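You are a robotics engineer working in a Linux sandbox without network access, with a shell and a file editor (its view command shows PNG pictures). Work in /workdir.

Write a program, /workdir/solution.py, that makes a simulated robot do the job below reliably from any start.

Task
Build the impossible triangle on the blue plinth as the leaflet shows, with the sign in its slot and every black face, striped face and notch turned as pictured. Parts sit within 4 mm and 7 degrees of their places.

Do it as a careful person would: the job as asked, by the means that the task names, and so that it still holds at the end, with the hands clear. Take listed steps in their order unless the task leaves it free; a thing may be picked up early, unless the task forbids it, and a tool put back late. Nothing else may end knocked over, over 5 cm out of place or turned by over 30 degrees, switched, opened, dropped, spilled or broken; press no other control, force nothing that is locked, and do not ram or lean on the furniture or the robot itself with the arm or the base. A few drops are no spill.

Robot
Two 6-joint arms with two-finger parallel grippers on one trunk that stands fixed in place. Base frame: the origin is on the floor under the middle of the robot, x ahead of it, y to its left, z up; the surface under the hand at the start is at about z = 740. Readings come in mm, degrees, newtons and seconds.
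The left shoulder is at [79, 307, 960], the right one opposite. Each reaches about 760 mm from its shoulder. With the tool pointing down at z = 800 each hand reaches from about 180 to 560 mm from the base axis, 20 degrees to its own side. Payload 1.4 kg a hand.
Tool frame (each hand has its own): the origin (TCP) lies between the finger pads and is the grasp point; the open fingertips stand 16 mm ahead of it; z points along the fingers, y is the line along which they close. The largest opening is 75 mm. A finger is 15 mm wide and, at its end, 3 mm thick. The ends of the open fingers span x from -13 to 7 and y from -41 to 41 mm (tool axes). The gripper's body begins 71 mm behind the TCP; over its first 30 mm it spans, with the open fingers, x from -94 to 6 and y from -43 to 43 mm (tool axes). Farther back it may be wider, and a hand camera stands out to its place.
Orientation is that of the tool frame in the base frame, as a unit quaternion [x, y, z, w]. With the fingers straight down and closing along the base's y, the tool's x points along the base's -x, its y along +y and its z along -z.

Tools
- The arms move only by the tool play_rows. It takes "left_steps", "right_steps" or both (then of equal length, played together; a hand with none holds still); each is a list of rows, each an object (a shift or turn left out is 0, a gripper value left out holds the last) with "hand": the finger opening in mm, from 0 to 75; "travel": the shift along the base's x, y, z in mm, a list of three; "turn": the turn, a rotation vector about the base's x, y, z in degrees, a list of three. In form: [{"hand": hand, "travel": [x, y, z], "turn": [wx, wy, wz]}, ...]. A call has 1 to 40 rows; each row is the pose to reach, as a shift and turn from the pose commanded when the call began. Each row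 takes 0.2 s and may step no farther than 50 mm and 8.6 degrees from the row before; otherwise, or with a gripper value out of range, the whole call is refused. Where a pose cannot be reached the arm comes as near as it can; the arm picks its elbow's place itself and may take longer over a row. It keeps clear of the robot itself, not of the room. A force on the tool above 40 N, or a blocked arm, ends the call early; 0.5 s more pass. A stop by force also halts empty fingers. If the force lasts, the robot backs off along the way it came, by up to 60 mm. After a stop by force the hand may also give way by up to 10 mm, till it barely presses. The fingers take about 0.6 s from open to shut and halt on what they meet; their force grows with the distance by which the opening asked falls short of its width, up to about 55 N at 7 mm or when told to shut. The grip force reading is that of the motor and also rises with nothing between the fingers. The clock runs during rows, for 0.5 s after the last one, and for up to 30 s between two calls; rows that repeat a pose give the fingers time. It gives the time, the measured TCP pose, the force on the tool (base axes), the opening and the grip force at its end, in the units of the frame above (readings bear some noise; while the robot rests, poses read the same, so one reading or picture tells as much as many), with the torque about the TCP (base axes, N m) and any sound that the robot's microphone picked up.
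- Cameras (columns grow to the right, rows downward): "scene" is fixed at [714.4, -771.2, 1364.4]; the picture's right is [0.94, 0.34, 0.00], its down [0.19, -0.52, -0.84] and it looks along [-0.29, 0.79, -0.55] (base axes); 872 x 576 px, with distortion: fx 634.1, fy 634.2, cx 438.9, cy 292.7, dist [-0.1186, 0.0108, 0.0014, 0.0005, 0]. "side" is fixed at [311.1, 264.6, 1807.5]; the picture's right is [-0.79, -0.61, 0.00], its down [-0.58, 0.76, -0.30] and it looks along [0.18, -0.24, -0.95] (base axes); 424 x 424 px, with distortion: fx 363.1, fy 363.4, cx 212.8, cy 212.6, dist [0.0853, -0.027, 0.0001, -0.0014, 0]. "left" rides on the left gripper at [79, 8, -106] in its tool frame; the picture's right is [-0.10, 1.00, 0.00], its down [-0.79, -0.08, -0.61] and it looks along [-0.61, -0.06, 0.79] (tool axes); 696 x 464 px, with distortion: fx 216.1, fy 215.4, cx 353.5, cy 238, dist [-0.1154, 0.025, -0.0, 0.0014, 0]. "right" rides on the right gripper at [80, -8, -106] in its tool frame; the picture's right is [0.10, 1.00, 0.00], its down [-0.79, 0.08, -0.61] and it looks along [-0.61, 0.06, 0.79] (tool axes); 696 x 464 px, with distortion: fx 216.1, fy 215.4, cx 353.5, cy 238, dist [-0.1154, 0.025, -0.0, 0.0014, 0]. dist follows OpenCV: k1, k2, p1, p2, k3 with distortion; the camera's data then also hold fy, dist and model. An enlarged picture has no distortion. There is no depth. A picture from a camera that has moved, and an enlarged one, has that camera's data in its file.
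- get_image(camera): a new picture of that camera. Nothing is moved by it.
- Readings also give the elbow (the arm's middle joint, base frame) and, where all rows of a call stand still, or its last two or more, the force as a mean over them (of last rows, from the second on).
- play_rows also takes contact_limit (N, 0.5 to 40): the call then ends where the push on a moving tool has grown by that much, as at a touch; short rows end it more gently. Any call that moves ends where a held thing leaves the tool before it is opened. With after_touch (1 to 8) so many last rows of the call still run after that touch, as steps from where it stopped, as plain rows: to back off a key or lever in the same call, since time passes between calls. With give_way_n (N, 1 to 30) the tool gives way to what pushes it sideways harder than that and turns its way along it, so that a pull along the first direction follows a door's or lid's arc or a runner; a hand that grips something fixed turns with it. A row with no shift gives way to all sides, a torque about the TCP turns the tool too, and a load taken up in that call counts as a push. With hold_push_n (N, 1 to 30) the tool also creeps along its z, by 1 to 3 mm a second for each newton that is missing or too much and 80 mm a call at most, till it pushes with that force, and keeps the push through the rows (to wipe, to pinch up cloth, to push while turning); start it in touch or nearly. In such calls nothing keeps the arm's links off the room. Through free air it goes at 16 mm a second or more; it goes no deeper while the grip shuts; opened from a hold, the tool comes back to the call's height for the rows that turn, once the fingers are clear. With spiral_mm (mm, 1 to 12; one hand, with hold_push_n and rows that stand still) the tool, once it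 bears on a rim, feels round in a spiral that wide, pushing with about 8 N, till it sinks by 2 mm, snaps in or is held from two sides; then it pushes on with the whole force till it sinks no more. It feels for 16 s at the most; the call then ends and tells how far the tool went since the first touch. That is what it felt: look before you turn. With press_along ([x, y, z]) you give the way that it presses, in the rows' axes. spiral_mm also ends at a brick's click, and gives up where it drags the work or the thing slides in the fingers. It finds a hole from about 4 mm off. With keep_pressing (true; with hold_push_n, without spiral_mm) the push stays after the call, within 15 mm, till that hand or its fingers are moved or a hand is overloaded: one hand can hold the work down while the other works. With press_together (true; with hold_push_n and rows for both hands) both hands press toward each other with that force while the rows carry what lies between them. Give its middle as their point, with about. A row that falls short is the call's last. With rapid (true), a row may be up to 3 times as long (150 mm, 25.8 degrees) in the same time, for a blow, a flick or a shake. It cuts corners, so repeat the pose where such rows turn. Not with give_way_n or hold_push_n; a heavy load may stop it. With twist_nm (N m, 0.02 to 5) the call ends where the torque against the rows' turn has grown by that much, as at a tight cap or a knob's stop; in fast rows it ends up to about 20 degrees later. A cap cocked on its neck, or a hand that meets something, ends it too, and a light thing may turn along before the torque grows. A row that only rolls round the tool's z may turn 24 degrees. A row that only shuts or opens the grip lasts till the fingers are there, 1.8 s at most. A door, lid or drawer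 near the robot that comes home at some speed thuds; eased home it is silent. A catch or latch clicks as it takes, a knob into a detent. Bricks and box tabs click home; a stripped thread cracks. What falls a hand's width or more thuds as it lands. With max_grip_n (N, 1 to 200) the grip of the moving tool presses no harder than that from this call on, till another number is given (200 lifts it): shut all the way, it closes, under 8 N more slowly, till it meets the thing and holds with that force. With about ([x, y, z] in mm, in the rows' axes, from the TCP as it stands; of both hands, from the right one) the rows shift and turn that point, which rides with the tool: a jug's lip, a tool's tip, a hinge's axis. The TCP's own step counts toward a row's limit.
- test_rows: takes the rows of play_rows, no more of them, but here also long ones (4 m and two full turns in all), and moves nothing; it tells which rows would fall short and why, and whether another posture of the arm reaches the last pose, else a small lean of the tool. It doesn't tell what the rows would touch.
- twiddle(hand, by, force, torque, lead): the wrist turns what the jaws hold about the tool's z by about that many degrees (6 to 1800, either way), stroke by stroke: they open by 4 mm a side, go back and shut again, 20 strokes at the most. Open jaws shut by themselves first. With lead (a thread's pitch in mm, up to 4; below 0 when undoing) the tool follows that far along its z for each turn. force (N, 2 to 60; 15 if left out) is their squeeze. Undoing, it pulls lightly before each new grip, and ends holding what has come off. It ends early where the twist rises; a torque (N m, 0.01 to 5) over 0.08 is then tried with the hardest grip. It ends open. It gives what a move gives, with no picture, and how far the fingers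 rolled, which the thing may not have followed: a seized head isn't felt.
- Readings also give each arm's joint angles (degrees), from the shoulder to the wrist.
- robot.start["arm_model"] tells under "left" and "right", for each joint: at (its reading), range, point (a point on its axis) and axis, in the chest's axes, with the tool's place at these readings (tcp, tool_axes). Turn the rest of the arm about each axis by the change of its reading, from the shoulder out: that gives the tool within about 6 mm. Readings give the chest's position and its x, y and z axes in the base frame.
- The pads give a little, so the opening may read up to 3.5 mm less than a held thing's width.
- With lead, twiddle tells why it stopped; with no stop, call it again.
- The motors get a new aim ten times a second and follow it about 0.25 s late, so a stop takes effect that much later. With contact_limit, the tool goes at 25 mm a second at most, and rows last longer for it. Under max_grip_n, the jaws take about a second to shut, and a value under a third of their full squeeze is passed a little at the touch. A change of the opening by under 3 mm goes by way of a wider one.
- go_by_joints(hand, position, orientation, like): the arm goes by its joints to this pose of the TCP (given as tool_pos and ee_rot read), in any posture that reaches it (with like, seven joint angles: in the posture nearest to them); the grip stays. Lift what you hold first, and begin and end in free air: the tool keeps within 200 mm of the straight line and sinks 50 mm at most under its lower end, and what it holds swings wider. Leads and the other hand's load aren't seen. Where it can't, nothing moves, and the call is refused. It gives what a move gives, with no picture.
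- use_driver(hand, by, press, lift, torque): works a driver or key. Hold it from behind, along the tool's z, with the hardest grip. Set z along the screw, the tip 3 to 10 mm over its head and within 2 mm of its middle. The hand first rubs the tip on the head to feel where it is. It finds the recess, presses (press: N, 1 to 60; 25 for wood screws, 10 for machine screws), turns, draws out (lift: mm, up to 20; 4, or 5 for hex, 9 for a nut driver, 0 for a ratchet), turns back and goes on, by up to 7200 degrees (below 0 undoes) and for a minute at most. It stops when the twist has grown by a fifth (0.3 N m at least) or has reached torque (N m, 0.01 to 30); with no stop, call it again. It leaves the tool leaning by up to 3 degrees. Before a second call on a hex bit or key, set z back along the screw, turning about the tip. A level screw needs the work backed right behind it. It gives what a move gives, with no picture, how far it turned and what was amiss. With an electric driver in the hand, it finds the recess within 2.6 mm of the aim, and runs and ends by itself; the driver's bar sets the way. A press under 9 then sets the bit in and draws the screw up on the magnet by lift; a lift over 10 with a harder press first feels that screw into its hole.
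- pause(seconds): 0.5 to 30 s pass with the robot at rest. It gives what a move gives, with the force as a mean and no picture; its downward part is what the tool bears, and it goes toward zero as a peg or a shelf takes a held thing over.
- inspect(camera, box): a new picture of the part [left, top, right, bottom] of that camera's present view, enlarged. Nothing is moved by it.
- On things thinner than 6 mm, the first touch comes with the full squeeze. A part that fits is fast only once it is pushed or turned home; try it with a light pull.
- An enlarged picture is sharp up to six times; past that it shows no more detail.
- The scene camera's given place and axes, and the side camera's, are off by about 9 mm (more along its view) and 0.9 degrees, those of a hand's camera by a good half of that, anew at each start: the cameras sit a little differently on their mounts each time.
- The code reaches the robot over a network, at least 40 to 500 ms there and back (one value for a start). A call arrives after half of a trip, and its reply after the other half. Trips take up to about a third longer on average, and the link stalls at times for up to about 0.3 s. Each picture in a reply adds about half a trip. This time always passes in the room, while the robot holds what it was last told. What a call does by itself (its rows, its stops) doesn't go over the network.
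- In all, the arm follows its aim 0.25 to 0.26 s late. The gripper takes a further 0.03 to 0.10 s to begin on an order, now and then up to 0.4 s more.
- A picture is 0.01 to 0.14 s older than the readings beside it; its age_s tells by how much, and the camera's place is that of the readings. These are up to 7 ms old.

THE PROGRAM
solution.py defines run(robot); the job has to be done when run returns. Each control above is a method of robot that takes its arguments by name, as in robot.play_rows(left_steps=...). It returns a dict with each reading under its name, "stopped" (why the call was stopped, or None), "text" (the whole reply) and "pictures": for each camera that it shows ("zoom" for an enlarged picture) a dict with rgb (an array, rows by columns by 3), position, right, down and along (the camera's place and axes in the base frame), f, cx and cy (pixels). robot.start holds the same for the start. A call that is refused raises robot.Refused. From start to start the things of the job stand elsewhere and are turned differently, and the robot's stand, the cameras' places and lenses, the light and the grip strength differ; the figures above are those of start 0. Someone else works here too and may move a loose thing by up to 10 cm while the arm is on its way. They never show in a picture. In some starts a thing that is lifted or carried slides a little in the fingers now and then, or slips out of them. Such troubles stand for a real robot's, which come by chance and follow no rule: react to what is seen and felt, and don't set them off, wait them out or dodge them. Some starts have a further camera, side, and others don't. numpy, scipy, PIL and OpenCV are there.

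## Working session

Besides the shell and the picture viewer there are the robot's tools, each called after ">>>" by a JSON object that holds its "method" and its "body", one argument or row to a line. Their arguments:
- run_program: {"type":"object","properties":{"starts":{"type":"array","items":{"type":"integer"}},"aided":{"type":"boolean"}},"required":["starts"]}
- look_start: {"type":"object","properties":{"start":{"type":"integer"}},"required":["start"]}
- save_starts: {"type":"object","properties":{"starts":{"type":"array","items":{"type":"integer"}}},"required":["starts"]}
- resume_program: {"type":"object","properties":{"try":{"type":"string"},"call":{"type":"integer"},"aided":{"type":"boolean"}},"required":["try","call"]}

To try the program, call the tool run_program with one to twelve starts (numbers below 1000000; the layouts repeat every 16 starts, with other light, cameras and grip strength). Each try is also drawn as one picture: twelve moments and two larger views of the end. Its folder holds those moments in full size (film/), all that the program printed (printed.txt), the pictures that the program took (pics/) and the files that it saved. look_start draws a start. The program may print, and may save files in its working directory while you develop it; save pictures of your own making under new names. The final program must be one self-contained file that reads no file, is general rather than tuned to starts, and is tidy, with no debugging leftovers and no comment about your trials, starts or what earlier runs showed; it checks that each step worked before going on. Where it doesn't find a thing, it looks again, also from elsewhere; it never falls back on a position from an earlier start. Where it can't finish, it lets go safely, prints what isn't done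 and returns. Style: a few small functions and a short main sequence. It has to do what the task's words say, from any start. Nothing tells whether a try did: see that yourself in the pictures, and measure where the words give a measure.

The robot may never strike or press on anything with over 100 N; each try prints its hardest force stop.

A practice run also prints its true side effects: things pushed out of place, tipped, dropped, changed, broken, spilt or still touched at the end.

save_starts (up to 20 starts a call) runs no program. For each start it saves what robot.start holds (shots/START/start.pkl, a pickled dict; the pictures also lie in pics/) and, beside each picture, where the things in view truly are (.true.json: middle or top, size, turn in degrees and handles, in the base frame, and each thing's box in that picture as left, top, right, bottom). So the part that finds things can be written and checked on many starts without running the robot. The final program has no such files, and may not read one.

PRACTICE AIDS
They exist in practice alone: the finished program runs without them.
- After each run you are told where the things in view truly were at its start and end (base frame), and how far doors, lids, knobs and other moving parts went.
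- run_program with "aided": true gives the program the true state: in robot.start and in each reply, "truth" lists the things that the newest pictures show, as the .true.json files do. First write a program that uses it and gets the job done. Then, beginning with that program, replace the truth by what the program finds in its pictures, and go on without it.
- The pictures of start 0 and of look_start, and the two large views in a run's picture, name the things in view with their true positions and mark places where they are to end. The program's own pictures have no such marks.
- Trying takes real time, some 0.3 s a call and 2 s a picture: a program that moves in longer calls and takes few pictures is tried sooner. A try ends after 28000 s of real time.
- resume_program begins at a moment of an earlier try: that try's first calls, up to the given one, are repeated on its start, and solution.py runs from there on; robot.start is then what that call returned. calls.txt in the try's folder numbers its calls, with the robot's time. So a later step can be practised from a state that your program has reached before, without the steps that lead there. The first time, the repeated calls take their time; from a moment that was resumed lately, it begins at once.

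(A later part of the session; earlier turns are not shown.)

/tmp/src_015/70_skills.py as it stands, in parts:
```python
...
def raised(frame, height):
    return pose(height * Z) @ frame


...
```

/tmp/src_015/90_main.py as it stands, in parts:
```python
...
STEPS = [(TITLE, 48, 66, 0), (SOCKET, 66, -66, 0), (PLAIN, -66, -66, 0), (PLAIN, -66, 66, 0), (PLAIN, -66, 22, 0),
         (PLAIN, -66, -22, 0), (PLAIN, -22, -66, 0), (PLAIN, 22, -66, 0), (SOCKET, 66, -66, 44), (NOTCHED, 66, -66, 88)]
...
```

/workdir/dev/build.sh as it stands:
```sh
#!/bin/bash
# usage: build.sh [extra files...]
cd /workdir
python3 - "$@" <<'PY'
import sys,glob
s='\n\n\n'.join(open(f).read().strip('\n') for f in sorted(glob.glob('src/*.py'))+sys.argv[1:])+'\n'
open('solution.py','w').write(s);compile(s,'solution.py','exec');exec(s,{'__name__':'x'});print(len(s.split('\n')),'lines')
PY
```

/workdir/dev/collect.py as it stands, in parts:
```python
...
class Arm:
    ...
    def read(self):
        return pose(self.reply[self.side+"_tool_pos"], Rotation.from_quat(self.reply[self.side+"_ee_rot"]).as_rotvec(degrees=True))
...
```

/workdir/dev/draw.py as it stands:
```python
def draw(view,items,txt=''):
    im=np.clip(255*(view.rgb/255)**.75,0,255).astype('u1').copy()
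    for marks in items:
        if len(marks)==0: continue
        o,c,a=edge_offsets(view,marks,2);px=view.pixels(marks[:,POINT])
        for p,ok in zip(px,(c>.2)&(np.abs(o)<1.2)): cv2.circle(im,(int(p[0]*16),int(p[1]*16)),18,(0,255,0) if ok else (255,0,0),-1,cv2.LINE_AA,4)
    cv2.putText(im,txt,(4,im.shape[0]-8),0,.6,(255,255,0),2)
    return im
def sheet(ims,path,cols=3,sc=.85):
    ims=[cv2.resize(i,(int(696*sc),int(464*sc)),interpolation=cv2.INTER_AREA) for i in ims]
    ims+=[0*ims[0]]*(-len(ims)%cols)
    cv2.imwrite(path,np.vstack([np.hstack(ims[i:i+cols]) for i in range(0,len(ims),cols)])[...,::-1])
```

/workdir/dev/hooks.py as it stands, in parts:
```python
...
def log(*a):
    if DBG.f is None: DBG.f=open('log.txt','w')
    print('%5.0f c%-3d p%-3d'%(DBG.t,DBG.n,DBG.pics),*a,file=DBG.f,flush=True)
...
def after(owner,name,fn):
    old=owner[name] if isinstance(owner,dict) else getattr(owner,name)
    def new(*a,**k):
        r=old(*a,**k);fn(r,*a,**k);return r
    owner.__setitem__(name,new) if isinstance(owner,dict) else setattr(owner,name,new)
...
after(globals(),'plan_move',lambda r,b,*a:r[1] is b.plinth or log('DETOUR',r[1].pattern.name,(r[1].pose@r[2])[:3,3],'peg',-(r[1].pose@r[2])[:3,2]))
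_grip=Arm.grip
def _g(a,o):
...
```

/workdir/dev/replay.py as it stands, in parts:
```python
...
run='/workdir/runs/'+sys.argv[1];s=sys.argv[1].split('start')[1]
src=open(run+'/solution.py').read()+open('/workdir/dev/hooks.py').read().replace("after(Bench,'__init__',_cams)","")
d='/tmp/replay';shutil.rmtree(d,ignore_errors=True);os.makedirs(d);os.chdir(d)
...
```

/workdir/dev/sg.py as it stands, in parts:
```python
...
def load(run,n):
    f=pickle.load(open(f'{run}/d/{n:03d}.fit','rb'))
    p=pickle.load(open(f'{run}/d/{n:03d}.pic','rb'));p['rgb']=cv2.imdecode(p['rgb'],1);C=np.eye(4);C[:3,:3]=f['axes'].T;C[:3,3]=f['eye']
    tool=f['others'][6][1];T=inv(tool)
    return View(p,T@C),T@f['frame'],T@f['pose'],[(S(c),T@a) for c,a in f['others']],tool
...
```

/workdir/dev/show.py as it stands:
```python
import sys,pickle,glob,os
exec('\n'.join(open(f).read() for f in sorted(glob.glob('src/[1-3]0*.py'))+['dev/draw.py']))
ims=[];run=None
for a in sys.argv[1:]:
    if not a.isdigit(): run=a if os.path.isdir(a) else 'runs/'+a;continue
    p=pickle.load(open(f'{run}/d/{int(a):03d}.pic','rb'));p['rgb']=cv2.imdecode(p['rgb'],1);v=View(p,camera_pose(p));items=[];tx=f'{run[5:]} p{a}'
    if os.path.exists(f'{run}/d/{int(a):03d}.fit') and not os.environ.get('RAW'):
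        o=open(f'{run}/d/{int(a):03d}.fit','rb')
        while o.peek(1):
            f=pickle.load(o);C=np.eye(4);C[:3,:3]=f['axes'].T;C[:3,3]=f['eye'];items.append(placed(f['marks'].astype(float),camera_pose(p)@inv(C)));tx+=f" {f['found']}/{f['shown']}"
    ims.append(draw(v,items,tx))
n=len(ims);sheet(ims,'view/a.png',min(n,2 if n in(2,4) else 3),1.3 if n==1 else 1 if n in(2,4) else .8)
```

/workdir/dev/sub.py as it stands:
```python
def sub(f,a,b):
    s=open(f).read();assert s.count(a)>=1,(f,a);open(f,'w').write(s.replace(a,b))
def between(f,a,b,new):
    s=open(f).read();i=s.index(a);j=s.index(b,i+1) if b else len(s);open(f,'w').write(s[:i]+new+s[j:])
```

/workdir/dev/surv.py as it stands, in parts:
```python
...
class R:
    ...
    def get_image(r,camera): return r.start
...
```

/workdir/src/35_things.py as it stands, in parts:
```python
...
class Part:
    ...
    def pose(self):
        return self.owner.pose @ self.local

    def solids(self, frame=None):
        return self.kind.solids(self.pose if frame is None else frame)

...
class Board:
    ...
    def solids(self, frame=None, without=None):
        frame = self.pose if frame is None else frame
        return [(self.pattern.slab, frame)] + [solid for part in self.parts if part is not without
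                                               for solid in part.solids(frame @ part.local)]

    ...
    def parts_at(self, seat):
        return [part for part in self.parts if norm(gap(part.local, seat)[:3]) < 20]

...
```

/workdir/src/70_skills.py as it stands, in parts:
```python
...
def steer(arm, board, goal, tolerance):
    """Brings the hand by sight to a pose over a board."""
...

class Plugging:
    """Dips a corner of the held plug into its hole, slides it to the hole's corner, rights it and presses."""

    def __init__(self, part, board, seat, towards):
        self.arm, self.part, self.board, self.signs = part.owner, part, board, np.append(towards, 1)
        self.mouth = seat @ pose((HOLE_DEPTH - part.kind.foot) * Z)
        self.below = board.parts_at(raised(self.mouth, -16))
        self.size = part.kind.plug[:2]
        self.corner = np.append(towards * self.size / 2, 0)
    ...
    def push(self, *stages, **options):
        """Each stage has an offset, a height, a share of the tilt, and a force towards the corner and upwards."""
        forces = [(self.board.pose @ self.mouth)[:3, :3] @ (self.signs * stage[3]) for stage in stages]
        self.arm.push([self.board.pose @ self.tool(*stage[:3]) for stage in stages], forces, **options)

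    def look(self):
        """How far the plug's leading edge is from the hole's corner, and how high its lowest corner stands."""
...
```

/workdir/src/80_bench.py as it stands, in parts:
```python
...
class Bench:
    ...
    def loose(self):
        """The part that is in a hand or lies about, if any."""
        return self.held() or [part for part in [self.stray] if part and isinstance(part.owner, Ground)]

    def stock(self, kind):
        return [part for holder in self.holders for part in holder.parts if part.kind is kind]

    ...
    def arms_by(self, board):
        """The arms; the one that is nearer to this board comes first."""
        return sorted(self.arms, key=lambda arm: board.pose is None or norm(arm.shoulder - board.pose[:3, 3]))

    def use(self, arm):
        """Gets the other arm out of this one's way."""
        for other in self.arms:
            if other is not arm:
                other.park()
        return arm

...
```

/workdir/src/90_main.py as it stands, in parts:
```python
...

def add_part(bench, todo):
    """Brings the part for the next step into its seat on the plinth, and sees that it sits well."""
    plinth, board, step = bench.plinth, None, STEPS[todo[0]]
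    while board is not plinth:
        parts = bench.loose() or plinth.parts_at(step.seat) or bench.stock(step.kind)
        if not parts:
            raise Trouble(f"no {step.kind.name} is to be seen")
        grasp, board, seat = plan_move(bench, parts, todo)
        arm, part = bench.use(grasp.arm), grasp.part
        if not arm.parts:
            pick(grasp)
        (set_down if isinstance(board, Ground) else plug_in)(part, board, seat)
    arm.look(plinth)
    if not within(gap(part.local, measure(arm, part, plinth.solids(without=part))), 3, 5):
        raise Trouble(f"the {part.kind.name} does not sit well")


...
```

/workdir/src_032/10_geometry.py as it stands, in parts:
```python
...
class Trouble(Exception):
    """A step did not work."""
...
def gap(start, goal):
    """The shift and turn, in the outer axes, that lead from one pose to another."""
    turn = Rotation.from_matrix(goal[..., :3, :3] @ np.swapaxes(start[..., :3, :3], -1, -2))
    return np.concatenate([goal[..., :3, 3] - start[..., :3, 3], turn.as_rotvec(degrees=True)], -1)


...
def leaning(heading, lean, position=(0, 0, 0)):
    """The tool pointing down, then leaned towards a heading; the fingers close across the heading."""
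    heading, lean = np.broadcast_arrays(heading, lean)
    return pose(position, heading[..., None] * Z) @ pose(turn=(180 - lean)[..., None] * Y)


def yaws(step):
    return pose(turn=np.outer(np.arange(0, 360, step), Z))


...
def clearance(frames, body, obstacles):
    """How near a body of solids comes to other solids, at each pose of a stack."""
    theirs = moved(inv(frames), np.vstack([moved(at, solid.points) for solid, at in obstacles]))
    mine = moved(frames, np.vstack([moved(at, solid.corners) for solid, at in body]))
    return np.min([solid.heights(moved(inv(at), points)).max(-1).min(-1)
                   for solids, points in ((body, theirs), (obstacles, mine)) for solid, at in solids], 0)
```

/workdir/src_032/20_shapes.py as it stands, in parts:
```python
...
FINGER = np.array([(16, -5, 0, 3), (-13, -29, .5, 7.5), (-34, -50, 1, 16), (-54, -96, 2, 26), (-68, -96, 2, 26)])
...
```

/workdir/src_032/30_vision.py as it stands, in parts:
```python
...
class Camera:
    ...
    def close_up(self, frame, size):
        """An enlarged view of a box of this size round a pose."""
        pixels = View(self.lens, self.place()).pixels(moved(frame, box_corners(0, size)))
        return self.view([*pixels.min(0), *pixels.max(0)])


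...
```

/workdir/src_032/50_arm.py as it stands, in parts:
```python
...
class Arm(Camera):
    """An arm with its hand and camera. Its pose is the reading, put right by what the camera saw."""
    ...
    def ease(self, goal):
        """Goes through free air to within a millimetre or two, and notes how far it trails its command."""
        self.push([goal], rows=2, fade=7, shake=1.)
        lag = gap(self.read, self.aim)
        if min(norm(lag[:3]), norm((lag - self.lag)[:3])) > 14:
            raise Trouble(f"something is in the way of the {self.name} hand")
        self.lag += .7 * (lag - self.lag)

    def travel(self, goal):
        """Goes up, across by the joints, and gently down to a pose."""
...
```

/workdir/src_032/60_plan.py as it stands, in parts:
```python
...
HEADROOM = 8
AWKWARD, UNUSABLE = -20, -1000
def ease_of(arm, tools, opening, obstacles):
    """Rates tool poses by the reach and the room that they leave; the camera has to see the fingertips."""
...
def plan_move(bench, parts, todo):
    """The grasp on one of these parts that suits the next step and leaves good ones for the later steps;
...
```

```bash
cd /workdir; dev/L 034_start124 'CAMS|LOCATED pl|dragged|PRINT|GRASP so|SLIP|FALLEN' | head -40; echo; dev/L 034_start8004 'SLIP|PRINT|GRASP|FALLEN|held|SOUND|STOP|dragged' | head -16; dev/L 034_start125 'PRINT Trouble: the|dragged'; dev/L 034_start117 'PRINT Trouble: the|dragged'
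```

```text
 0 c0 p0 CAMS []
 7 c6 p4 LOCATED plinth [523.3 13.1 -124.3]
 62 c34 p20 SLIPPED 5
 70 c35 p20 PRINT Trouble: blind worked build build add_part plug_in measure
 76 c38 p22 LOCATED plinth [525.6 14.2 -124.3]
 89 c43 p26 PRINT Trouble: blind worked build build add_part plug_in measure
 96 c46 p28 LOCATED plinth [525.5 14.0 -124.3]
 108 c51 p32 PRINT Trouble: blind worked build build plug_in measure
 114 c54 p34 LOCATED plinth [491.2 25.2 -121.1]
 126 c59 p38 PRINT Trouble: blind worked build build add_part plug_in measure
 132 c62 p40 LOCATED plinth [491.7 24.6 -121.2]
 144 c67 p44 PRINT Trouble: blind worked build build plug_in measure
 169 c76 p46 LOCATED plinth [491.3 25.3 -121.1]
 236 c101 p63 FALLEN [254.0 -97.0 758.0] peg [0.0 -0.0 -1.0] y [0.0 1.0 -0.0]
 316 c143 p87 GRASP socket cube right merit -9.8 head 0 lean 20 w 32.0 
 339 c154 p92 SLIPPED 21
 365 c175 p105 GRASP socket cube left merit -9.4 head 270 lean 25 w 32.0 
 402 c196 p114 dragged plinth [-0.4 -0.8 0.0 0.0 0.0 -0.4] [440.4 10.8]
 422 c206 p119 SLIPPED 12
 471 c241 p139 SLIPPED 16
 522 c276 p159 SLIPPED 19
 572 c311 p179 SLIPPED 16
 634 c349 p200 PRINT Trouble: the right arm was stopped: stopped in row 10 (right hand): the held thing left the tool; the commanded pose is now the measured one worked b
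 643 c354 p202 LOCATED plinth [446.9 17.0 -119.6]
 691 c376 p215 SLIPPED 13
 740 c407 p233 SLIPPED 17
 768 c428 p246 GRASP socket cube right merit -10.1 head 0 lean 30 w 32.0 
 793 c444 p253 dragged plinth [6.1 -4.3 0.0 0.0 0.0 -1.0] [483.7 25.0]
 793 c444 p253 GRASP socket cube left merit -10.2 head 90 lean 35 w 32.0 
 868 c487 p276 SLIPPED 10
 904 c508 p288 PRINT The triangle is built.
 904 c508 p288 PRINT ran to end, robot time 903.5 real 1480 cpu 140

 32 c17 p12 GRASP socket cube right merit -9.5 head 0 lean 25 w 32.0 
 55 c27 p17 held 31.3 [0.8 1.0 -0.3 -0.0 -0.4 0.1]
 69 c34 p19 dragged holder [-4.5 0.8 0.0 0.0 0.0 -6.0] [445.8 -316.4]
 69 c34 p19 GRASP sign right merit -31.9 head 180 lean 35 w 6.0 
 87 c43 p24 held 5.0 [-0.3 -1.9 -1.0 0.0 0.1 0.1]
 90 c44 p24 SLIPPED 4
 93 c45 p24 STOPPED stopped in row 9 (right hand): the held thing left the tool; the commanded pose is now the measured one
 93 c45 p24 SOUND heard: thud
 93 c45 p24 PRINT Trouble: the right arm was stopped: stopped in row 9 (right hand): the held thing left the tool; the commanded pose is now the measured one worked build
 170 c80 p45 FALLEN [495.0 -392.0 753.9] peg [1.0 -0.2 -0.1] y [-0.1 -0.5 0.8]
 170 c80 p45 PRINT Trouble: no hand can bring the sign to its place worked build build add_part plan_move best_grasp
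 263 c113 p66 FALLEN [494.8 -392.1 754.4] peg [1.0 -0.2 -0.1] y [-0.1 -0.6 0.8]
 263 c113 p66 PRINT Trouble: no hand can bring the sign to its place worked build build add_part plan_move best_grasp
 355 c146 p87 FALLEN [497.8 -393.7 754.6] peg [1.0 -0.2 -0.1] y [-0.0 -0.6 0.8]
 355 c146 p87 PRINT Trouble: no hand can bring the sign to its place worked build build add_part plan_move best_grasp
 448 c179 p108 FALLEN [498.0 -393.2 753.7] peg [1.0 -0.2 -0.1] y [-0.0 -0.6 0.8]
 71 c39 p25 dragged holder [0.1 -1.0 0.0 0.0 0.0 -3.8] [436.6 -221.9]
 162 c94 p54 dragged holder [6.6 4.2 0.0 0.0 0.0 3.7] [508.5 -206.6]
 242 c145 p81 dragged plinth [-3.7 -0.9 0.0 0.0 0.0 -1.0] [443.7 10.9]
 851 c418 p237 PRINT Trouble: the plinth is not where it was worked build build add_part plug_in look
 976 c493 p281 dragged plinth [4.9 -1.1 0.0 0.0 0.0 -0.8] [562.1 40.0]
 154 c102 p58 dragged plinth [-2.0 -0.8 0.0 0.0 0.0 -0.0] [442.0 10.8]
 608 c353 p205 PRINT Trouble: the plain cube is not as it should be worked build build add_part pick pick take_hold measure measure
 931 c493 p283 dragged plinth [6.6 0.1 0.0 0.0 0.0 -0.4] [527.7 19.1]
```

```bash
cd /workdir; cat > /tmp/e.py <<'EOF'
exec(open('dev/sub.py').read())
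f='src/60_plan.py'
open(f,'a').write('''

def plan_stroke(arm, part):
    """The pose of the shut hand on top of a part that lies loose, and the way that leads the part into the open."""
    obstacles, ways = part.owner.solids(without=part), 35 * yaws(15)[:, :3, 0]
    room = sum(clearance(pose(share * ways + 15 * Z) @ part.pose, part.kind.solids(), obstacles) for share in (.3, 1))
    top = raised(part.pose, part.kind.body.min() / 2)[:3, 3]
    tools = leaning(*np.mgrid[0:360:15, 0:31:10].reshape(2, -1), top) @ pose(-FINGER[0, 0] * Z)
    merits = sum(ease_of(arm, pose(way) @ tools, 0, obstacles) for way in (0 * Z, ways[room.argmax()]))
    if merits.max() <= UNUSABLE:
        raise Trouble(f"no hand gets at the {part.kind.name}")
    return tools[merits.argmax()], ways[room.argmax()]
''')
f='src/70_skills.py'
sub(f,'class Plugging:','''def draw_out(arm, part):
    """Draws a part that lies too close to something into the open, with the fingertips pressed lightly on it."""
    ground, (tool, way) = part.owner, plan_stroke(arm, part)
    touch, arm.opening = inv(ground.pose) @ tool, 0
    arm.travel(raised(tool, 60))
    arm.look(ground)
    steer(arm, ground, raised(touch, 14), 3)
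    arm.push([ground.pose @ touch, pose(way) @ ground.pose @ touch], -3 * Z, rows=8)
    arm.push([raised(arm.pose, 30)])


class Plugging:''')
f='src/90_main.py'
between(f,'def add_part','        arm, part = bench.use','''def next_move(bench, todo):
    """Plans the next move of the step's part; one that lies where it can't be grasped is drawn clear."""
    step = STEPS[todo[0]]
    parts = bench.loose() or bench.plinth.parts_at(step.seat) or bench.stock(step.kind)
    if not parts:
        raise Trouble(f"no {step.kind.name} is to be seen")
    try:
        return plan_move(bench, parts, todo)
    except Trouble:
        if isinstance(parts[0].owner, Ground):
            draw_out(bench.use(bench.arms_by(parts[0].owner)[0]), parts[0])
        raise


def add_part(bench, todo):
    """Brings the part for the next step into its seat on the plinth, and sees that it sits well."""
    plinth, board = bench.plinth, None
    while board is not plinth:
        grasp, board, seat = next_move(bench, todo)
''')
sub('dev/hooks.py',"_grip=Arm.grip","after(globals(),'plan_stroke',lambda r,a,p:log('STROKE',a.name,r[1],r[0][:3,3],r[0][:3,2]))\nafter(globals(),'draw_out',lambda r,a,p:log('DRAWN',a.pose[:3,3]))\n_grip=Arm.grip")
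EOF
python3 /tmp/e.py; awk 'length>120{print FILENAME": "FNR}' src/*; cat > dev/first.py <<'EOF'
_build=build
def build(bench,todo):
    del todo[1:];_build(bench,todo)
TRIES_A_STEP=4
EOF
dev/build.sh dev/hooks.py dev/first.py; dev/L 031_start115 DROPPED
```

```text
1462 lines
 71 c34 p19 DROPPED sign lift
```

>>> {"method": "resume_program", "body": {
  "try": "034_start8004",
  "call": 48
}}

```text
start 8004: the program ran to its end; ended at 103 s after 0 calls; force stops 0; side effects: none; picture: runs/035_start8004/film.png
truly, at the start (base frame, mm): plinth middle [535.0, 12.0, 752.0], turned -119.0 degrees; plain cube middle [395.0, 196.0, 779.0], turned -75.0 degrees; socket cube middle [509.0, -286.0, 779.0], turned -11.0 degrees; plain cube middle [377.0, 264.0, 779.0], turned 15.0 degrees; plain cube middle [440.0, -273.0, 779.0], turned -101.0 degrees; plain cube middle [462.0, 215.0, 779.0], turned 15.0 degrees; plain cube middle [427.0, -342.0, 779.0], turned -101.0 degrees; plain cube middle [527.0, 232.0, 779.0], turned -75.0 degrees; socket cube middle [444.0, 282.0, 779.0], turned -75.0 degrees; notched cube middle [496.0, -355.0, 779.0], turned -101.0 degrees; title sign middle [569.0, -333.0, 768.0], turned -101.0 degrees; cube holder middle [451.0, 248.0, 752.0], turned -75.0 degrees; sign holder middle [501.0, -320.0, 752.0], turned -101.0 degrees
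truly, at the end (base frame, mm): plinth middle [535.0, 12.0, 752.0], turned -119.0 degrees; plain cube middle [395.0, 196.0, 779.0], turned -75.0 degrees; socket cube middle [452.0, -282.0, 779.0], turned -4.0 degrees; plain cube middle [377.0, 264.0, 779.0], turned 15.0 degrees; plain cube middle [383.0, -277.0, 779.0], turned -95.0 degrees; plain cube middle [462.0, 215.0, 779.0], turned 15.0 degrees; plain cube middle [379.0, -347.0, 779.0], turned -94.0 degrees; plain cube middle [527.0, 232.0, 779.0], turned -75.0 degrees; socket cube middle [444.0, 282.0, 779.0], turned -75.0 degrees; notched cube middle [448.0, -352.0, 779.0], turned -97.0 degrees; title sign middle [488.0, -397.0, 757.0], turned -103.0 degrees; sign holder middle [448.0, -317.0, 752.0], turned -94.0 degrees; cube holder middle [451.0, 248.0, 752.0], turned -75.0 degrees
EXC KeyError('left') 0
```

```bash
cd /workdir; python3 - <<'EOF'
import pickle,json,numpy as np
s=pickle.load(open('shots/8004/start.pkl','rb'))
m=json.dumps(s['arm_model'],default=lambda o:np.asarray(o).tolist())
open('dev/resume.py','w').write(f'''import json
_run2=run
def run(robot):
    st=dict(robot.start);st.setdefault('arm_model',json.loads({m!r}));st['pictures']={{}}
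    for c in('scene','left','right'): r=robot.get_image(camera=c);st['pictures'].update(r['pictures'])
    class R:
        start=st
        def __getattr__(s,k): return getattr(robot,k)
    _run2(R())
''')
EOF
dev/build.sh dev/hooks.py dev/first.py dev/resume.py
```

```text
1473 lines
```

>>> {"method": "resume_program", "body": {
  "try": "034_start8004",
  "call": 48
}}

```text
start 8004: the program ran to its end; ended at 597 s after 183 calls; force stops 0; side effects: none; picture: runs/036_start8004/film.png
truly, at the start (base frame, mm): plinth middle [535.0, 12.0, 752.0], turned -119.0 degrees; plain cube middle [395.0, 196.0, 779.0], turned -75.0 degrees; socket cube middle [509.0, -286.0, 779.0], turned -11.0 degrees; plain cube middle [377.0, 264.0, 779.0], turned 15.0 degrees; plain cube middle [440.0, -273.0, 779.0], turned -101.0 degrees; plain cube middle [462.0, 215.0, 779.0], turned 15.0 degrees; plain cube middle [427.0, -342.0, 779.0], turned -101.0 degrees; plain cube middle [527.0, 232.0, 779.0], turned -75.0 degrees; socket cube middle [444.0, 282.0, 779.0], turned -75.0 degrees; notched cube middle [496.0, -355.0, 779.0], turned -101.0 degrees; title sign middle [569.0, -333.0, 768.0], turned -101.0 degrees; cube holder middle [451.0, 248.0, 752.0], turned -75.0 degrees; sign holder middle [501.0, -320.0, 752.0], turned -101.0 degrees
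truly, at the end (base frame, mm): plinth middle [535.0, 12.0, 752.0], turned -119.0 degrees; plain cube middle [395.0, 196.0, 779.0], turned -75.0 degrees; socket cube middle [452.0, -282.0, 779.0], turned -4.0 degrees; plain cube middle [377.0, 264.0, 779.0], turned 15.0 degrees; plain cube middle [383.0, -277.0, 779.0], turned -94.0 degrees; plain cube middle [462.0, 215.0, 779.0], turned 15.0 degrees; plain cube middle [379.0, -347.0, 779.0], turned -94.0 degrees; plain cube middle [527.0, 232.0, 779.0], turned -75.0 degrees; socket cube middle [444.0, 282.0, 779.0], turned -75.0 degrees; notched cube middle [448.0, -352.0, 779.0], turned -97.0 degrees; title sign middle [485.0, -401.0, 756.0], turned -93.0 degrees; sign holder middle [448.0, -317.0, 752.0], turned -94.0 degrees; cube holder middle [451.0, 248.0, 752.0], turned -75.0 degrees
Trouble: no hand can bring the sign to its place
Trouble: no hand can bring the sign to its place
Trouble: no hand can bring the sign to its place
Trouble: the fallen part is not where it was
Trouble: the fallen part is not where it was
Not done: sign
ran to end, robot time 596.5 real 575 cpu 169
```

>>> {"method": "resume_program", "body": {
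  "try": "031_start115",
  "call": 37
}}

```text
start 115: the program ran to its end; ended at 645 s after 210 calls; force stops 0; side effects: none; picture: runs/037_start115/film.png
truly, at the start (base frame, mm): plinth middle [585.0, -2.0, 752.0], turned -134.0 degrees; plain cube middle [345.0, 193.0, 779.0], turned -66.0 degrees; socket cube middle [468.0, -287.0, 779.0], turned -26.0 degrees; plain cube middle [316.0, 257.0, 779.0], turned 24.0 degrees; plain cube middle [405.0, -256.0, 779.0], turned -116.0 degrees; plain cube middle [409.0, 221.0, 779.0], turned 24.0 degrees; plain cube middle [375.0, -319.0, 779.0], turned -116.0 degrees; plain cube middle [470.0, 248.0, 779.0], turned -66.0 degrees; socket cube middle [381.0, 285.0, 779.0], turned -66.0 degrees; notched cube middle [437.0, -350.0, 779.0], turned -116.0 degrees; title sign middle [513.0, -348.0, 768.0], turned -116.0 degrees; cube holder middle [393.0, 252.0, 752.0], turned -66.0 degrees; sign holder middle [451.0, -318.0, 752.0], turned -116.0 degrees
truly, at the end (base frame, mm): plinth middle [585.0, -2.0, 752.0], turned -134.0 degrees; plain cube middle [345.0, 193.0, 779.0], turned -66.0 degrees; socket cube middle [468.0, -287.0, 779.0], turned -26.0 degrees; plain cube middle [316.0, 257.0, 779.0], turned 24.0 degrees; plain cube middle [405.0, -257.0, 779.0], turned -116.0 degrees; plain cube middle [409.0, 221.0, 779.0], turned 24.0 degrees; plain cube middle [374.0, -319.0, 779.0], turned -116.0 degrees; plain cube middle [470.0, 248.0, 779.0], turned -66.0 degrees; socket cube middle [381.0, 285.0, 779.0], turned -66.0 degrees; notched cube middle [437.0, -350.0, 779.0], turned -113.0 degrees; title sign middle [490.0, -350.0, 767.0], turned -94.0 degrees; cube holder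 middle [393.0, 252.0, 752.0], turned -66.0 degrees; sign holder middle [451.0, -318.0, 752.0], turned -116.0 degrees
Trouble: no hand can bring the sign to its place
Trouble: no hand can bring the sign to its place
Trouble: no hand can bring the sign to its place
Trouble: no hand can bring the sign to its place
Trouble: no hand can bring the sign to its place
Not done: sign
ran to end, robot time 645.2 real 725 cpu 187
```

```bash
cd /workdir; for r in 036_start8004 037_start115; do dev/L $r 'FALLEN|STROKE|DRAWN|steer|PRINT Tr' | sed 's/worked build.*//' | head -22; echo; done
```

```text
 181 c37 p24 FALLEN [503.5 -394.5 754.4] peg [1.0 -0.2 -0.1] y [-0.0 -0.5 0.8]
 181 c37 p24 STROKE right [-9.1 -33.8 0.0] [495.8 -396.5 771.2] [0.5 0.1 -0.9]
 208 c41 p26 steer 3 [1.3 0.5 2.2 -0.8 0.0 0.6] lag [0.7 1.3 -2.5]
 215 c43 p26 DRAWN [473.3 -425.0 781.2]
 215 c43 p26 PRINT Trouble: no hand can bring the sign to its place 
 264 c67 p41 FALLEN [497.9 -394.6 752.6] peg [1.0 -0.1 -0.0] y [-0.0 -0.5 0.8]
 264 c67 p41 STROKE right [-9.1 -33.8 0.0] [490.2 -396.7 769.5] [0.5 0.1 -0.9]
 292 c71 p43 steer 3 [1.6 1.1 -2.4 0.3 -0.2 1.0] lag [0.2 2.3 -3.3]
 300 c73 p43 DRAWN [466.0 -422.6 777.8]
 300 c73 p43 PRINT Trouble: no hand can bring the sign to its place 
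 374 c108 p64 FALLEN [496.7 -396.3 753.4] peg [1.0 -0.1 0.0] y [-0.0 -0.5 0.9]
 374 c108 p64 STROKE right [-17.5 -30.3 0.0] [489.0 -398.4 770.2] [0.5 0.1 -0.9]
 404 c112 p66 steer 3 [1.0 0.7 2.3 -0.8 -0.1 0.9] lag [1.1 1.7 -2.0]
 411 c114 p66 DRAWN [460.1 -423.5 782.0]
 411 c114 p66 PRINT Trouble: no hand can bring the sign to its place 
 459 c138 p81 FALLEN [482.6 -394.9 761.5] peg [1.0 -0.1 -0.1] y [0.0 -0.5 0.9]
 486 c140 p82 PRINT Trouble: the fallen part is not where it was 
 558 c173 p103 FALLEN [487.8 -398.2 750.7] peg [1.0 -0.0 0.0] y [0.0 0.5 -0.8]
 558 c173 p103 STROKE right [-33.8 -9.1 0.0] [480.1 -400.2 767.5] [0.5 0.1 -0.9]
 587 c177 p105 PRINT Trouble: the fallen part is not where it was 

 133 c27 p19 FALLEN [478.7 -331.8 768.9] peg [1.0 -0.1 -0.2] y [-0.2 0.0 -1.0]
 133 c27 p19 STROKE right [9.1 -33.8 0.0] [473.2 -331.8 787.0] [0.3 0.0 -0.9]
 162 c31 p21 steer 3 [1.2 1.0 0.9 0.0 -0.3 0.2] lag [0.9 2.5 -1.4]
 169 c33 p21 DRAWN [470.0 -354.0 805.0]
 169 c33 p21 PRINT Trouble: no hand can bring the sign to its place 
 250 c71 p45 FALLEN [479.8 -335.3 767.0] peg [1.0 -0.1 -0.0] y [0.0 -0.0 1.0]
 250 c71 p45 STROKE right [9.1 -33.8 0.0] [477.0 -335.3 785.8] [0.2 0.0 -1.0]
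 277 c75 p47 steer 3 [-0.3 0.1 0.4 -0.1 0.1 0.3] lag [-0.5 2.5 -3.7]
 284 c77 p47 DRAWN [472.8 -359.0 801.7]
 284 c77 p47 PRINT Trouble: no hand can bring the sign to its place 
 369 c115 p71 FALLEN [480.3 -338.5 767.0] peg [1.0 -0.1 -0.0] y [-0.0 -0.0 -1.0]
 369 c115 p71 STROKE right [9.1 -33.8 0.0] [477.6 -338.5 785.8] [0.2 0.0 -1.0]
 398 c119 p73 steer 3 [0.9 0.6 2.3 0.2 -0.3 -0.1] lag [0.3 1.9 -2.5]
 405 c121 p73 DRAWN [474.6 -360.7 803.7]
 405 c121 p73 PRINT Trouble: no hand can bring the sign to its place 
 480 c156 p94 FALLEN [489.5 -354.4 767.0] peg [1.0 -0.1 -0.0] y [0.0 -0.0 1.0]
 480 c156 p94 STROKE right [17.5 -30.3 0.0] [486.8 -353.6 785.8] [0.2 -0.0 -1.0]
 510 c160 p96 steer 3 [1.3 1.7 3.0 0.5 -0.7 0.3] lag [0.1 1.4 -2.2]
 517 c162 p96 DRAWN [490.5 -377.4 808.6]
 517 c162 p96 PRINT Trouble: no hand can bring the sign to its place 
 598 c198 p118 FALLEN [489.5 -355.5 767.0] peg [1.0 -0.1 -0.0] y [0.0 0.0 1.0]
 598 c198 p118 STROKE right [17.5 -30.3 0.0] [486.9 -354.7 785.8] [0.2 -0.0 -1.0]
```

```bash
cd /workdir; cat > dev/probe.py <<'EOF'
def draw_out(arm, part):
    ground, (tool, way) = part.owner, plan_stroke(arm, part)
    touch, arm.opening = inv(ground.pose) @ tool, 0
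    arm.travel(raised(tool, 60))
    arm.look(ground)
    steer(arm, ground, raised(touch, 14), 3)
    for f,s in((0,0),(3,0),(7,0),(7,.5),(7,1)):
        g=pose(way*s)@ground.pose@touch;arm.push([g],-f*Z,rows=6);arm.close_up(part.pose,(90,90,60));log('PROBE',f,s,gap(g,arm.pose))
    arm.push([raised(arm.pose, 30)]);1/0
EOF
dev/build.sh dev/hooks.py dev/first.py dev/probe.py dev/resume.py
```

```text
1484 lines
```

>>> {"method": "resume_program", "body": {
  "try": "031_start115",
  "call": 37
}}

```text
start 115: the program ran to its end; ended at 187 s after 45 calls; force stops 0; side effects: none; picture: runs/038_start115/film.png
truly, at the start (base frame, mm): plinth middle [585.0, -2.0, 752.0], turned -134.0 degrees; plain cube middle [345.0, 193.0, 779.0], turned -66.0 degrees; socket cube middle [468.0, -287.0, 779.0], turned -26.0 degrees; plain cube middle [316.0, 257.0, 779.0], turned 24.0 degrees; plain cube middle [405.0, -256.0, 779.0], turned -116.0 degrees; plain cube middle [409.0, 221.0, 779.0], turned 24.0 degrees; plain cube middle [375.0, -319.0, 779.0], turned -116.0 degrees; plain cube middle [470.0, 248.0, 779.0], turned -66.0 degrees; socket cube middle [381.0, 285.0, 779.0], turned -66.0 degrees; notched cube middle [437.0, -350.0, 779.0], turned -116.0 degrees; title sign middle [513.0, -348.0, 768.0], turned -116.0 degrees; cube holder middle [393.0, 252.0, 752.0], turned -66.0 degrees; sign holder middle [451.0, -318.0, 752.0], turned -116.0 degrees
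truly, at the end (base frame, mm): plinth middle [585.0, -2.0, 752.0], turned -134.0 degrees; plain cube middle [345.0, 193.0, 779.0], turned -66.0 degrees; socket cube middle [468.0, -287.0, 779.0], turned -26.0 degrees; plain cube middle [316.0, 257.0, 779.0], turned 24.0 degrees; plain cube middle [405.0, -256.0, 779.0], turned -116.0 degrees; plain cube middle [409.0, 221.0, 779.0], turned 24.0 degrees; plain cube middle [374.0, -319.0, 779.0], turned -116.0 degrees; plain cube middle [470.0, 248.0, 779.0], turned -66.0 degrees; socket cube middle [381.0, 285.0, 779.0], turned -66.0 degrees; notched cube middle [437.0, -350.0, 779.0], turned -113.0 degrees; title sign middle [482.0, -339.0, 767.0], turned -94.0 degrees; sign holder middle [451.0, -318.0, 752.0], turned -116.0 degrees; cube holder middle [393.0, 252.0, 752.0], turned -66.0 degrees
EXC ZeroDivisionError('division by zero') 187.0
```

```bash
cd /workdir; dev/L 038_start115 'FALLEN|STROKE|PROBE|steer'; RAW=1 python3 dev/show.py 038_start115 $(dev/L 038_start115 'PROBE|steer' | grep -o ' p[0-9]*' | tr -d ' p' | tr '\n' ' ')
```

```text
 132 c27 p19 FALLEN [477.5 -331.8 769.2] peg [1.0 -0.1 -0.2] y [-0.2 0.0 -1.0]
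 132 c27 p19 STROKE right [9.1 -33.8 0.0] [472.1 -331.8 787.2] [0.3 0.0 -0.9]
 170 c31 p21 steer 3 [0.6 0.5 0.9 -0.4 -0.1 -0.1] lag [0.1 1.7 -2.1]
 173 c33 p22 PROBE 0 0 [0.3 -1.1 1.2 -0.0 -0.0 -0.2]
 176 c35 p23 PROBE 3 0 [0.4 -1.2 -0.6 -0.3 -0.2 -0.4]
 178 c37 p24 PROBE 7 0 [-0.3 -1.3 -1.8 -0.4 -0.0 -0.2]
 181 c39 p25 PROBE 7 0.5 [-4.6 10.9 -2.2 2.2 0.8 0.3]
 184 c41 p26 PROBE 7 1 [-8.2 20.2 -2.8 4.2 1.8 0.9]
```

View /workdir/view/a.png

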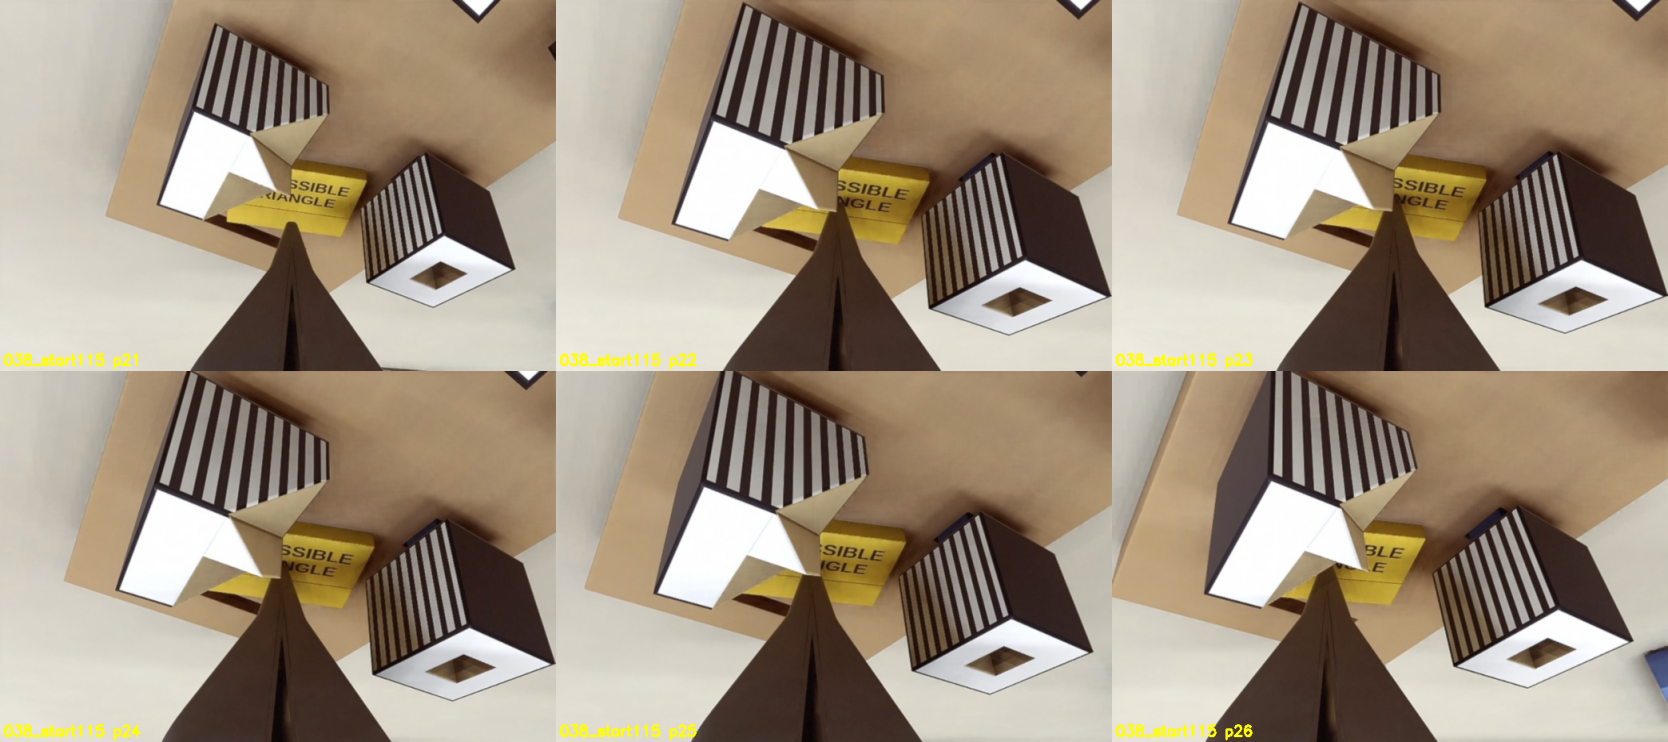

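```bash
cd /workdir; cat > /tmp/e.py <<'EOF'
exec(open('dev/sub.py').read())
f='src/60_plan.py'
between(f,'def plan_stroke',None,'''def plan_stroke(arm, part):
    """The first and last pose of a stroke of the shut hand that pushes a part into the open."""
    obstacles, ways = part.owner.solids(without=part), yaws(15)[:, :3, 0]
    room = clearance(pose(25 * ways + 15 * Z) @ part.pose, part.kind.solids(), obstacles)
    corners = part.kind.corners @ part.pose[:3, :3].T
    behind = part.pose[:3, 3] + ways * ((ways @ corners.T).min(1, keepdims=True) - 10) + corners[:, 2].min() * Z
    tips = leaning(*np.mgrid[0:360:20, 0:31:15].reshape(2, -1)) @ pose(-FINGER[0, 0] * Z)
    stroke = np.array([np.vstack(pose(behind + length * ways)[:, None] @ tips) for length in (0, 25, 50)])
    merits = sum(ease_of(arm, raised(tools, HEADROOM), 0, obstacles) for tools in stroke) + room.repeat(len(tips))
    if merits.max() < UNUSABLE / 2:
        raise Trouble(f"no hand gets at the {part.kind.name}")
    return stroke[::2, merits.argmax()]
''')
f='src/70_skills.py'
between(f,'def draw_out','class Plugging:','''def push_clear(arm, part):
    """Pushes a part that lies too close to something into the open, with the shut fingertips."""
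    ground = part.owner
    first, last = inv(ground.pose) @ plan_stroke(arm, part)
    arm.opening = 0
    arm.travel(raised(ground.pose @ first, 70))
    arm.look(ground)
    steer(arm, ground, raised(first, 45), 3)
    arm.ease(raised(ground.pose @ first, HEADROOM))
    arm.push(ground.pose @ [first, last], -Z, rows=8)
    arm.push([raised(arm.pose, 45)])


''')
sub('src/90_main.py','draw_out','push_clear');sub('src/90_main.py','is drawn clear','is pushed clear')
sub('dev/hooks.py','draw_out','push_clear');sub('dev/hooks.py',"a.name,r[1],r[0]","a.name,gap(*r)[:2],r[0]")
EOF
python3 /tmp/e.py; awk 'length>120{print FILENAME": "FNR}' src/*; dev/build.sh dev/hooks.py dev/first.py dev/resume.py
```

```text
1477 lines
```

>>> {"method": "resume_program", "body": {
  "try": "031_start115",
  "call": 37
}}

```text
start 115: the program ran to its end; ended at 631 s after 211 calls; force stops 0; side effects: none; picture: runs/039_start115/film.png
truly, at the start (base frame, mm): plinth middle [585.0, -2.0, 752.0], turned -134.0 degrees; plain cube middle [345.0, 193.0, 779.0], turned -66.0 degrees; socket cube middle [468.0, -287.0, 779.0], turned -26.0 degrees; plain cube middle [316.0, 257.0, 779.0], turned 24.0 degrees; plain cube middle [405.0, -256.0, 779.0], turned -116.0 degrees; plain cube middle [409.0, 221.0, 779.0], turned 24.0 degrees; plain cube middle [375.0, -319.0, 779.0], turned -116.0 degrees; plain cube middle [470.0, 248.0, 779.0], turned -66.0 degrees; socket cube middle [381.0, 285.0, 779.0], turned -66.0 degrees; notched cube middle [437.0, -350.0, 779.0], turned -116.0 degrees; title sign middle [513.0, -348.0, 768.0], turned -116.0 degrees; cube holder middle [393.0, 252.0, 752.0], turned -66.0 degrees; sign holder middle [451.0, -318.0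, 752.0], turned -116.0 degrees
truly, at the end (base frame, mm): plinth middle [585.0, -2.0, 752.0], turned -134.0 degrees; plain cube middle [328.0, 220.0, 779.0], turned -75.0 degrees; socket cube middle [469.0, -288.0, 779.0], turned -26.0 degrees; plain cube middle [311.0, 283.0, 779.0], turned 16.0 degrees; plain cube middle [406.0, -257.0, 779.0], turned -116.0 degrees; plain cube middle [396.0, 235.0, 779.0], turned 15.0 degrees; plain cube middle [375.0, -320.0, 779.0], turned -116.0 degrees; plain cube middle [461.0, 252.0, 779.0], turned -75.0 degrees; socket cube middle [378.0, 302.0, 779.0], turned -75.0 degrees; notched cube middle [438.0, -350.0, 779.0], turned -113.0 degrees; title sign middle [599.0, -83.0, 768.0], turned 46.0 degrees; cube holder middle [385.0, 268.0, 752.0], turned -75.0 degrees; sign holder middle [452.0, -318.0, 752.0], turned -116.0 degrees
Trouble: no hand can bring the sign to its place
Trouble: the left hand does not get to its place
The triangle is built.
ran to end, robot time 630.7 real 648 cpu 166
```

>>> {"method": "resume_program", "body": {
  "try": "034_start8004",
  "call": 48
}}

```text
start 8004: the program ran to its end; ended at 697 s after 212 calls; force stops 0; side effects: none; picture: runs/040_start8004/film.png
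truly, at the start (base frame, mm): plinth middle [535.0, 12.0, 752.0], turned -119.0 degrees; plain cube middle [395.0, 196.0, 779.0], turned -75.0 degrees; socket cube middle [509.0, -286.0, 779.0], turned -11.0 degrees; plain cube middle [377.0, 264.0, 779.0], turned 15.0 degrees; plain cube middle [440.0, -273.0, 779.0], turned -101.0 degrees; plain cube middle [462.0, 215.0, 779.0], turned 15.0 degrees; plain cube middle [427.0, -342.0, 779.0], turned -101.0 degrees; plain cube middle [527.0, 232.0, 779.0], turned -75.0 degrees; socket cube middle [444.0, 282.0, 779.0], turned -75.0 degrees; notched cube middle [496.0, -355.0, 779.0], turned -101.0 degrees; title sign middle [569.0, -333.0, 768.0], turned -101.0 degrees; cube holder middle [451.0, 248.0, 752.0], turned -75.0 degrees; sign holder middle [501.0, -320.0, 752.0], turned -101.0 degrees
truly, at the end (base frame, mm): plinth middle [535.0, 12.0, 752.0], turned -119.0 degrees; plain cube middle [395.0, 196.0, 779.0], turned -75.0 degrees; socket cube middle [452.0, -279.0, 779.0], turned -3.0 degrees; plain cube middle [377.0, 264.0, 779.0], turned 15.0 degrees; plain cube middle [383.0, -276.0, 779.0], turned -93.0 degrees; plain cube middle [462.0, 215.0, 779.0], turned 15.0 degrees; plain cube middle [380.0, -346.0, 779.0], turned -93.0 degrees; plain cube middle [527.0, 232.0, 779.0], turned -75.0 degrees; socket cube middle [444.0, 282.0, 779.0], turned -75.0 degrees; notched cube middle [449.0, -350.0, 779.0], turned -97.0 degrees; title sign middle [550.0, -406.0, 743.0], turned -85.0 degrees; sign holder middle [449.0, -315.0, 752.0], turned -93.0 degrees; cube holder middle [451.0, 248.0, 752.0], turned -75.0 degrees
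Trouble: the fallen part is not where it was
Trouble: no hand can bring the sign to its place
Trouble: the fallen part is not where it was
Trouble: something is in the way of the right hand
Trouble: no hand can bring the sign to its place
Not done: sign
ran to end, robot time 697.3 real 748 cpu 211
```

```bash
cd /workdir; for r in 039_start115 040_start8004; do dev/L $r 'FALLEN|STROKE|DRAWN|GRASP|PRINT Tr' | sed 's/worked build.*//' | head -18; echo; done
```

```text
 132 c27 p19 FALLEN [477.6 -331.8 769.1] peg [1.0 -0.1 -0.2] y [0.2 -0.0 1.0]
 132 c27 p19 STROKE right [43.3 -25.0] [441.4 -311.7 778.4] [0.2 -0.1 -1.0]
 173 c34 p21 DRAWN [473.9 -335.0 818.6]
 173 c34 p21 PRINT Trouble: no hand can bring the sign to its place 
 288 c84 p52 FALLEN [507.3 -342.7 767.0] peg [0.9 -0.3 -0.0] y [0.0 -0.0 1.0]
 288 c84 p52 GRASP sign right merit -74.3 head 90 lean -75 w 50.0 
 345 c101 p58 GRASP sign left merit -61.0 head 270 lean 95 w 50.0 
 410 c122 p65 GRASP sign left merit -46.0 head 270 lean 55 w 50.0 
 451 c139 p74 PRINT Trouble: the left hand does not get to its place 
 490 c158 p88 FALLEN [241.8 88.4 743.0] peg [-0.9 -0.5 0.0] y [0.0 0.0 1.0]
 490 c158 p88 GRASP sign left merit -91.3 head 270 lean 75 w 50.0 
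 555 c175 p94 GRASP sign left merit -45.3 head 270 lean 55 w 50.0 

 181 c37 p24 FALLEN [503.6 -394.4 754.3] peg [1.0 -0.2 -0.1] y [-0.0 -0.5 0.8]
 181 c37 p24 STROKE right [50.0 0.0] [467.1 -394.4 752.5] [0.3 0.0 -1.0]
 211 c39 p25 PRINT Trouble: the fallen part is not where it was 
 286 c74 p46 FALLEN [498.9 -393.1 753.7] peg [1.0 -0.2 -0.1] y [-0.0 -0.5 0.8]
 286 c74 p46 STROKE right [50.0 0.0] [462.4 -393.1 751.9] [0.3 0.0 -1.0]
 328 c81 p48 DRAWN [488.5 -393.6 794.3]
 328 c81 p48 PRINT Trouble: no hand can bring the sign to its place 
 435 c128 p76 FALLEN [533.9 -394.9 753.3] peg [1.0 -0.1 0.0] y [0.0 0.6 -0.8]
 435 c128 p76 STROKE right [48.3 -12.9] [498.9 -386.7 751.4] [0.3 0.0 -1.0]
 471 c132 p78 PRINT Trouble: the fallen part is not where it was 
 552 c168 p100 FALLEN [528.8 -394.5 753.7] peg [1.0 -0.1 0.0] y [0.0 0.6 -0.8]
 552 c168 p100 STROKE right [48.3 -12.9] [493.8 -386.3 751.8] [0.3 0.0 -1.0]
 594 c175 p103 PRINT Trouble: something is in the way of the right hand 
 642 c199 p118 FALLEN [529.0 -394.6 754.0] peg [1.0 -0.1 -0.0] y [0.0 0.6 -0.8]
 642 c199 p118 STROKE right [48.3 -12.9] [494.8 -386.5 752.5] [0.3 0.0 -1.0]
 689 c206 p120 DRAWN [513.7 -391.5 793.2]
 689 c206 p120 PRINT Trouble: no hand can bring the sign to its place 
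```

```bash
cd /workdir; dev/L 039_start115 'LOCATED hol|GRASP|DETOUR|steer|held|PRINT Tr' | awk '$1>=170' | sed 's/worked build.*//' | head -40; RAW=1 python3 dev/show.py 039_start115 59 62 64 66 70 74
```

```text
 173 c34 p21 PRINT Trouble: no hand can bring the sign to its place 
 181 c41 p25 LOCATED holder [445.7 -317.0 -116.4]
 181 c45 p29 LOCATED holder [391.1 256.5 -67.8]
 288 c84 p52 GRASP sign right merit -74.3 head 90 lean -75 w 50.0 
 288 c84 p52 DETOUR fallen part [280.0 50.0 743.0] peg [0.5 0.9 -0.0]
 317 c88 p54 steer 5 [-0.8 -0.5 1.7 0.4 -0.3 0.4] lag [0.8 3.0 -2.6]
 321 c91 p56 steer 2.5 [-0.5 -1.7 -0.4 0.2 0.1 -0.2] lag [1.0 2.4 -2.8]
 326 c94 p57 held 48.9 [-1.2 -1.2 -2.4 -0.1 -0.2 0.2]
 345 c101 p58 GRASP sign left merit -61.0 head 270 lean 95 w 50.0 
 345 c101 p58 DETOUR fallen part [280.0 50.0 743.0] peg [-0.9 -0.5 -0.0]
 376 c106 p60 steer 5 [1.7 -0.3 0.3 -0.7 0.5 -0.0] lag [-0.9 -0.4 -2.5]
 383 c111 p63 steer 2.5 [-0.3 0.6 1.9 -0.3 -0.0 0.0] lag [-0.3 -1.0 -2.3]
 387 c114 p64 held 48.9 [0.8 1.3 -2.3 0.5 0.5 0.1]
 410 c122 p65 GRASP sign left merit -46.0 head 270 lean 55 w 50.0 
 438 c130 p69 steer 5 [0.5 2.2 -0.1 -0.2 0.1 -0.0] lag [-3.3 3.1 -2.2]
 451 c139 p74 PRINT Trouble: the left hand does not get to its place 
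 458 c144 p78 LOCATED holder [445.6 -317.1 -116.4]
 458 c147 p81 LOCATED holder [383.5 270.4 -76.3]
 490 c158 p88 GRASP sign left merit -91.3 head 270 lean 75 w 50.0 
 490 c158 p88 DETOUR fallen part [280.0 75.0 743.0] peg [-0.9 -0.5 -0.0]
 530 c162 p90 steer 5 [0.5 -0.9 3.3 -1.1 0.4 -0.0] lag [-0.6 -0.3 -2.5]
 534 c165 p92 steer 2.5 [-0.2 -1.7 -0.4 -0.1 -0.2 -0.0] lag [-0.7 -0.9 -2.3]
 538 c168 p93 held 48.7 [-1.4 -0.9 -3.7 -0.2 0.1 0.4]
 555 c175 p94 GRASP sign left merit -45.3 head 270 lean 55 w 50.0 
 577 c179 p96 steer 5 [-1.8 -1.6 0.9 0.1 -0.6 -0.2] lag [-1.7 -0.2 -3.0]
 581 c182 p98 steer 2.5 [-0.6 -1.7 0.3 -0.0 -0.4 0.1] lag [-2.0 -0.4 -2.5]
 586 c185 p99 held 49.0 [-1.2 -0.8 -4.3 0.1 -0.2 0.2]
 601 c191 p102 steer 6 [2.2 -1.4 4.4 -0.2 -0.0 -0.3] lag [-1.3 -1.0 -3.6]
 605 c194 p104 steer 2.5 [0.0 -1.4 -1.7 0.0 -0.1 -0.3] lag [-0.8 -0.9 -4.4]
```

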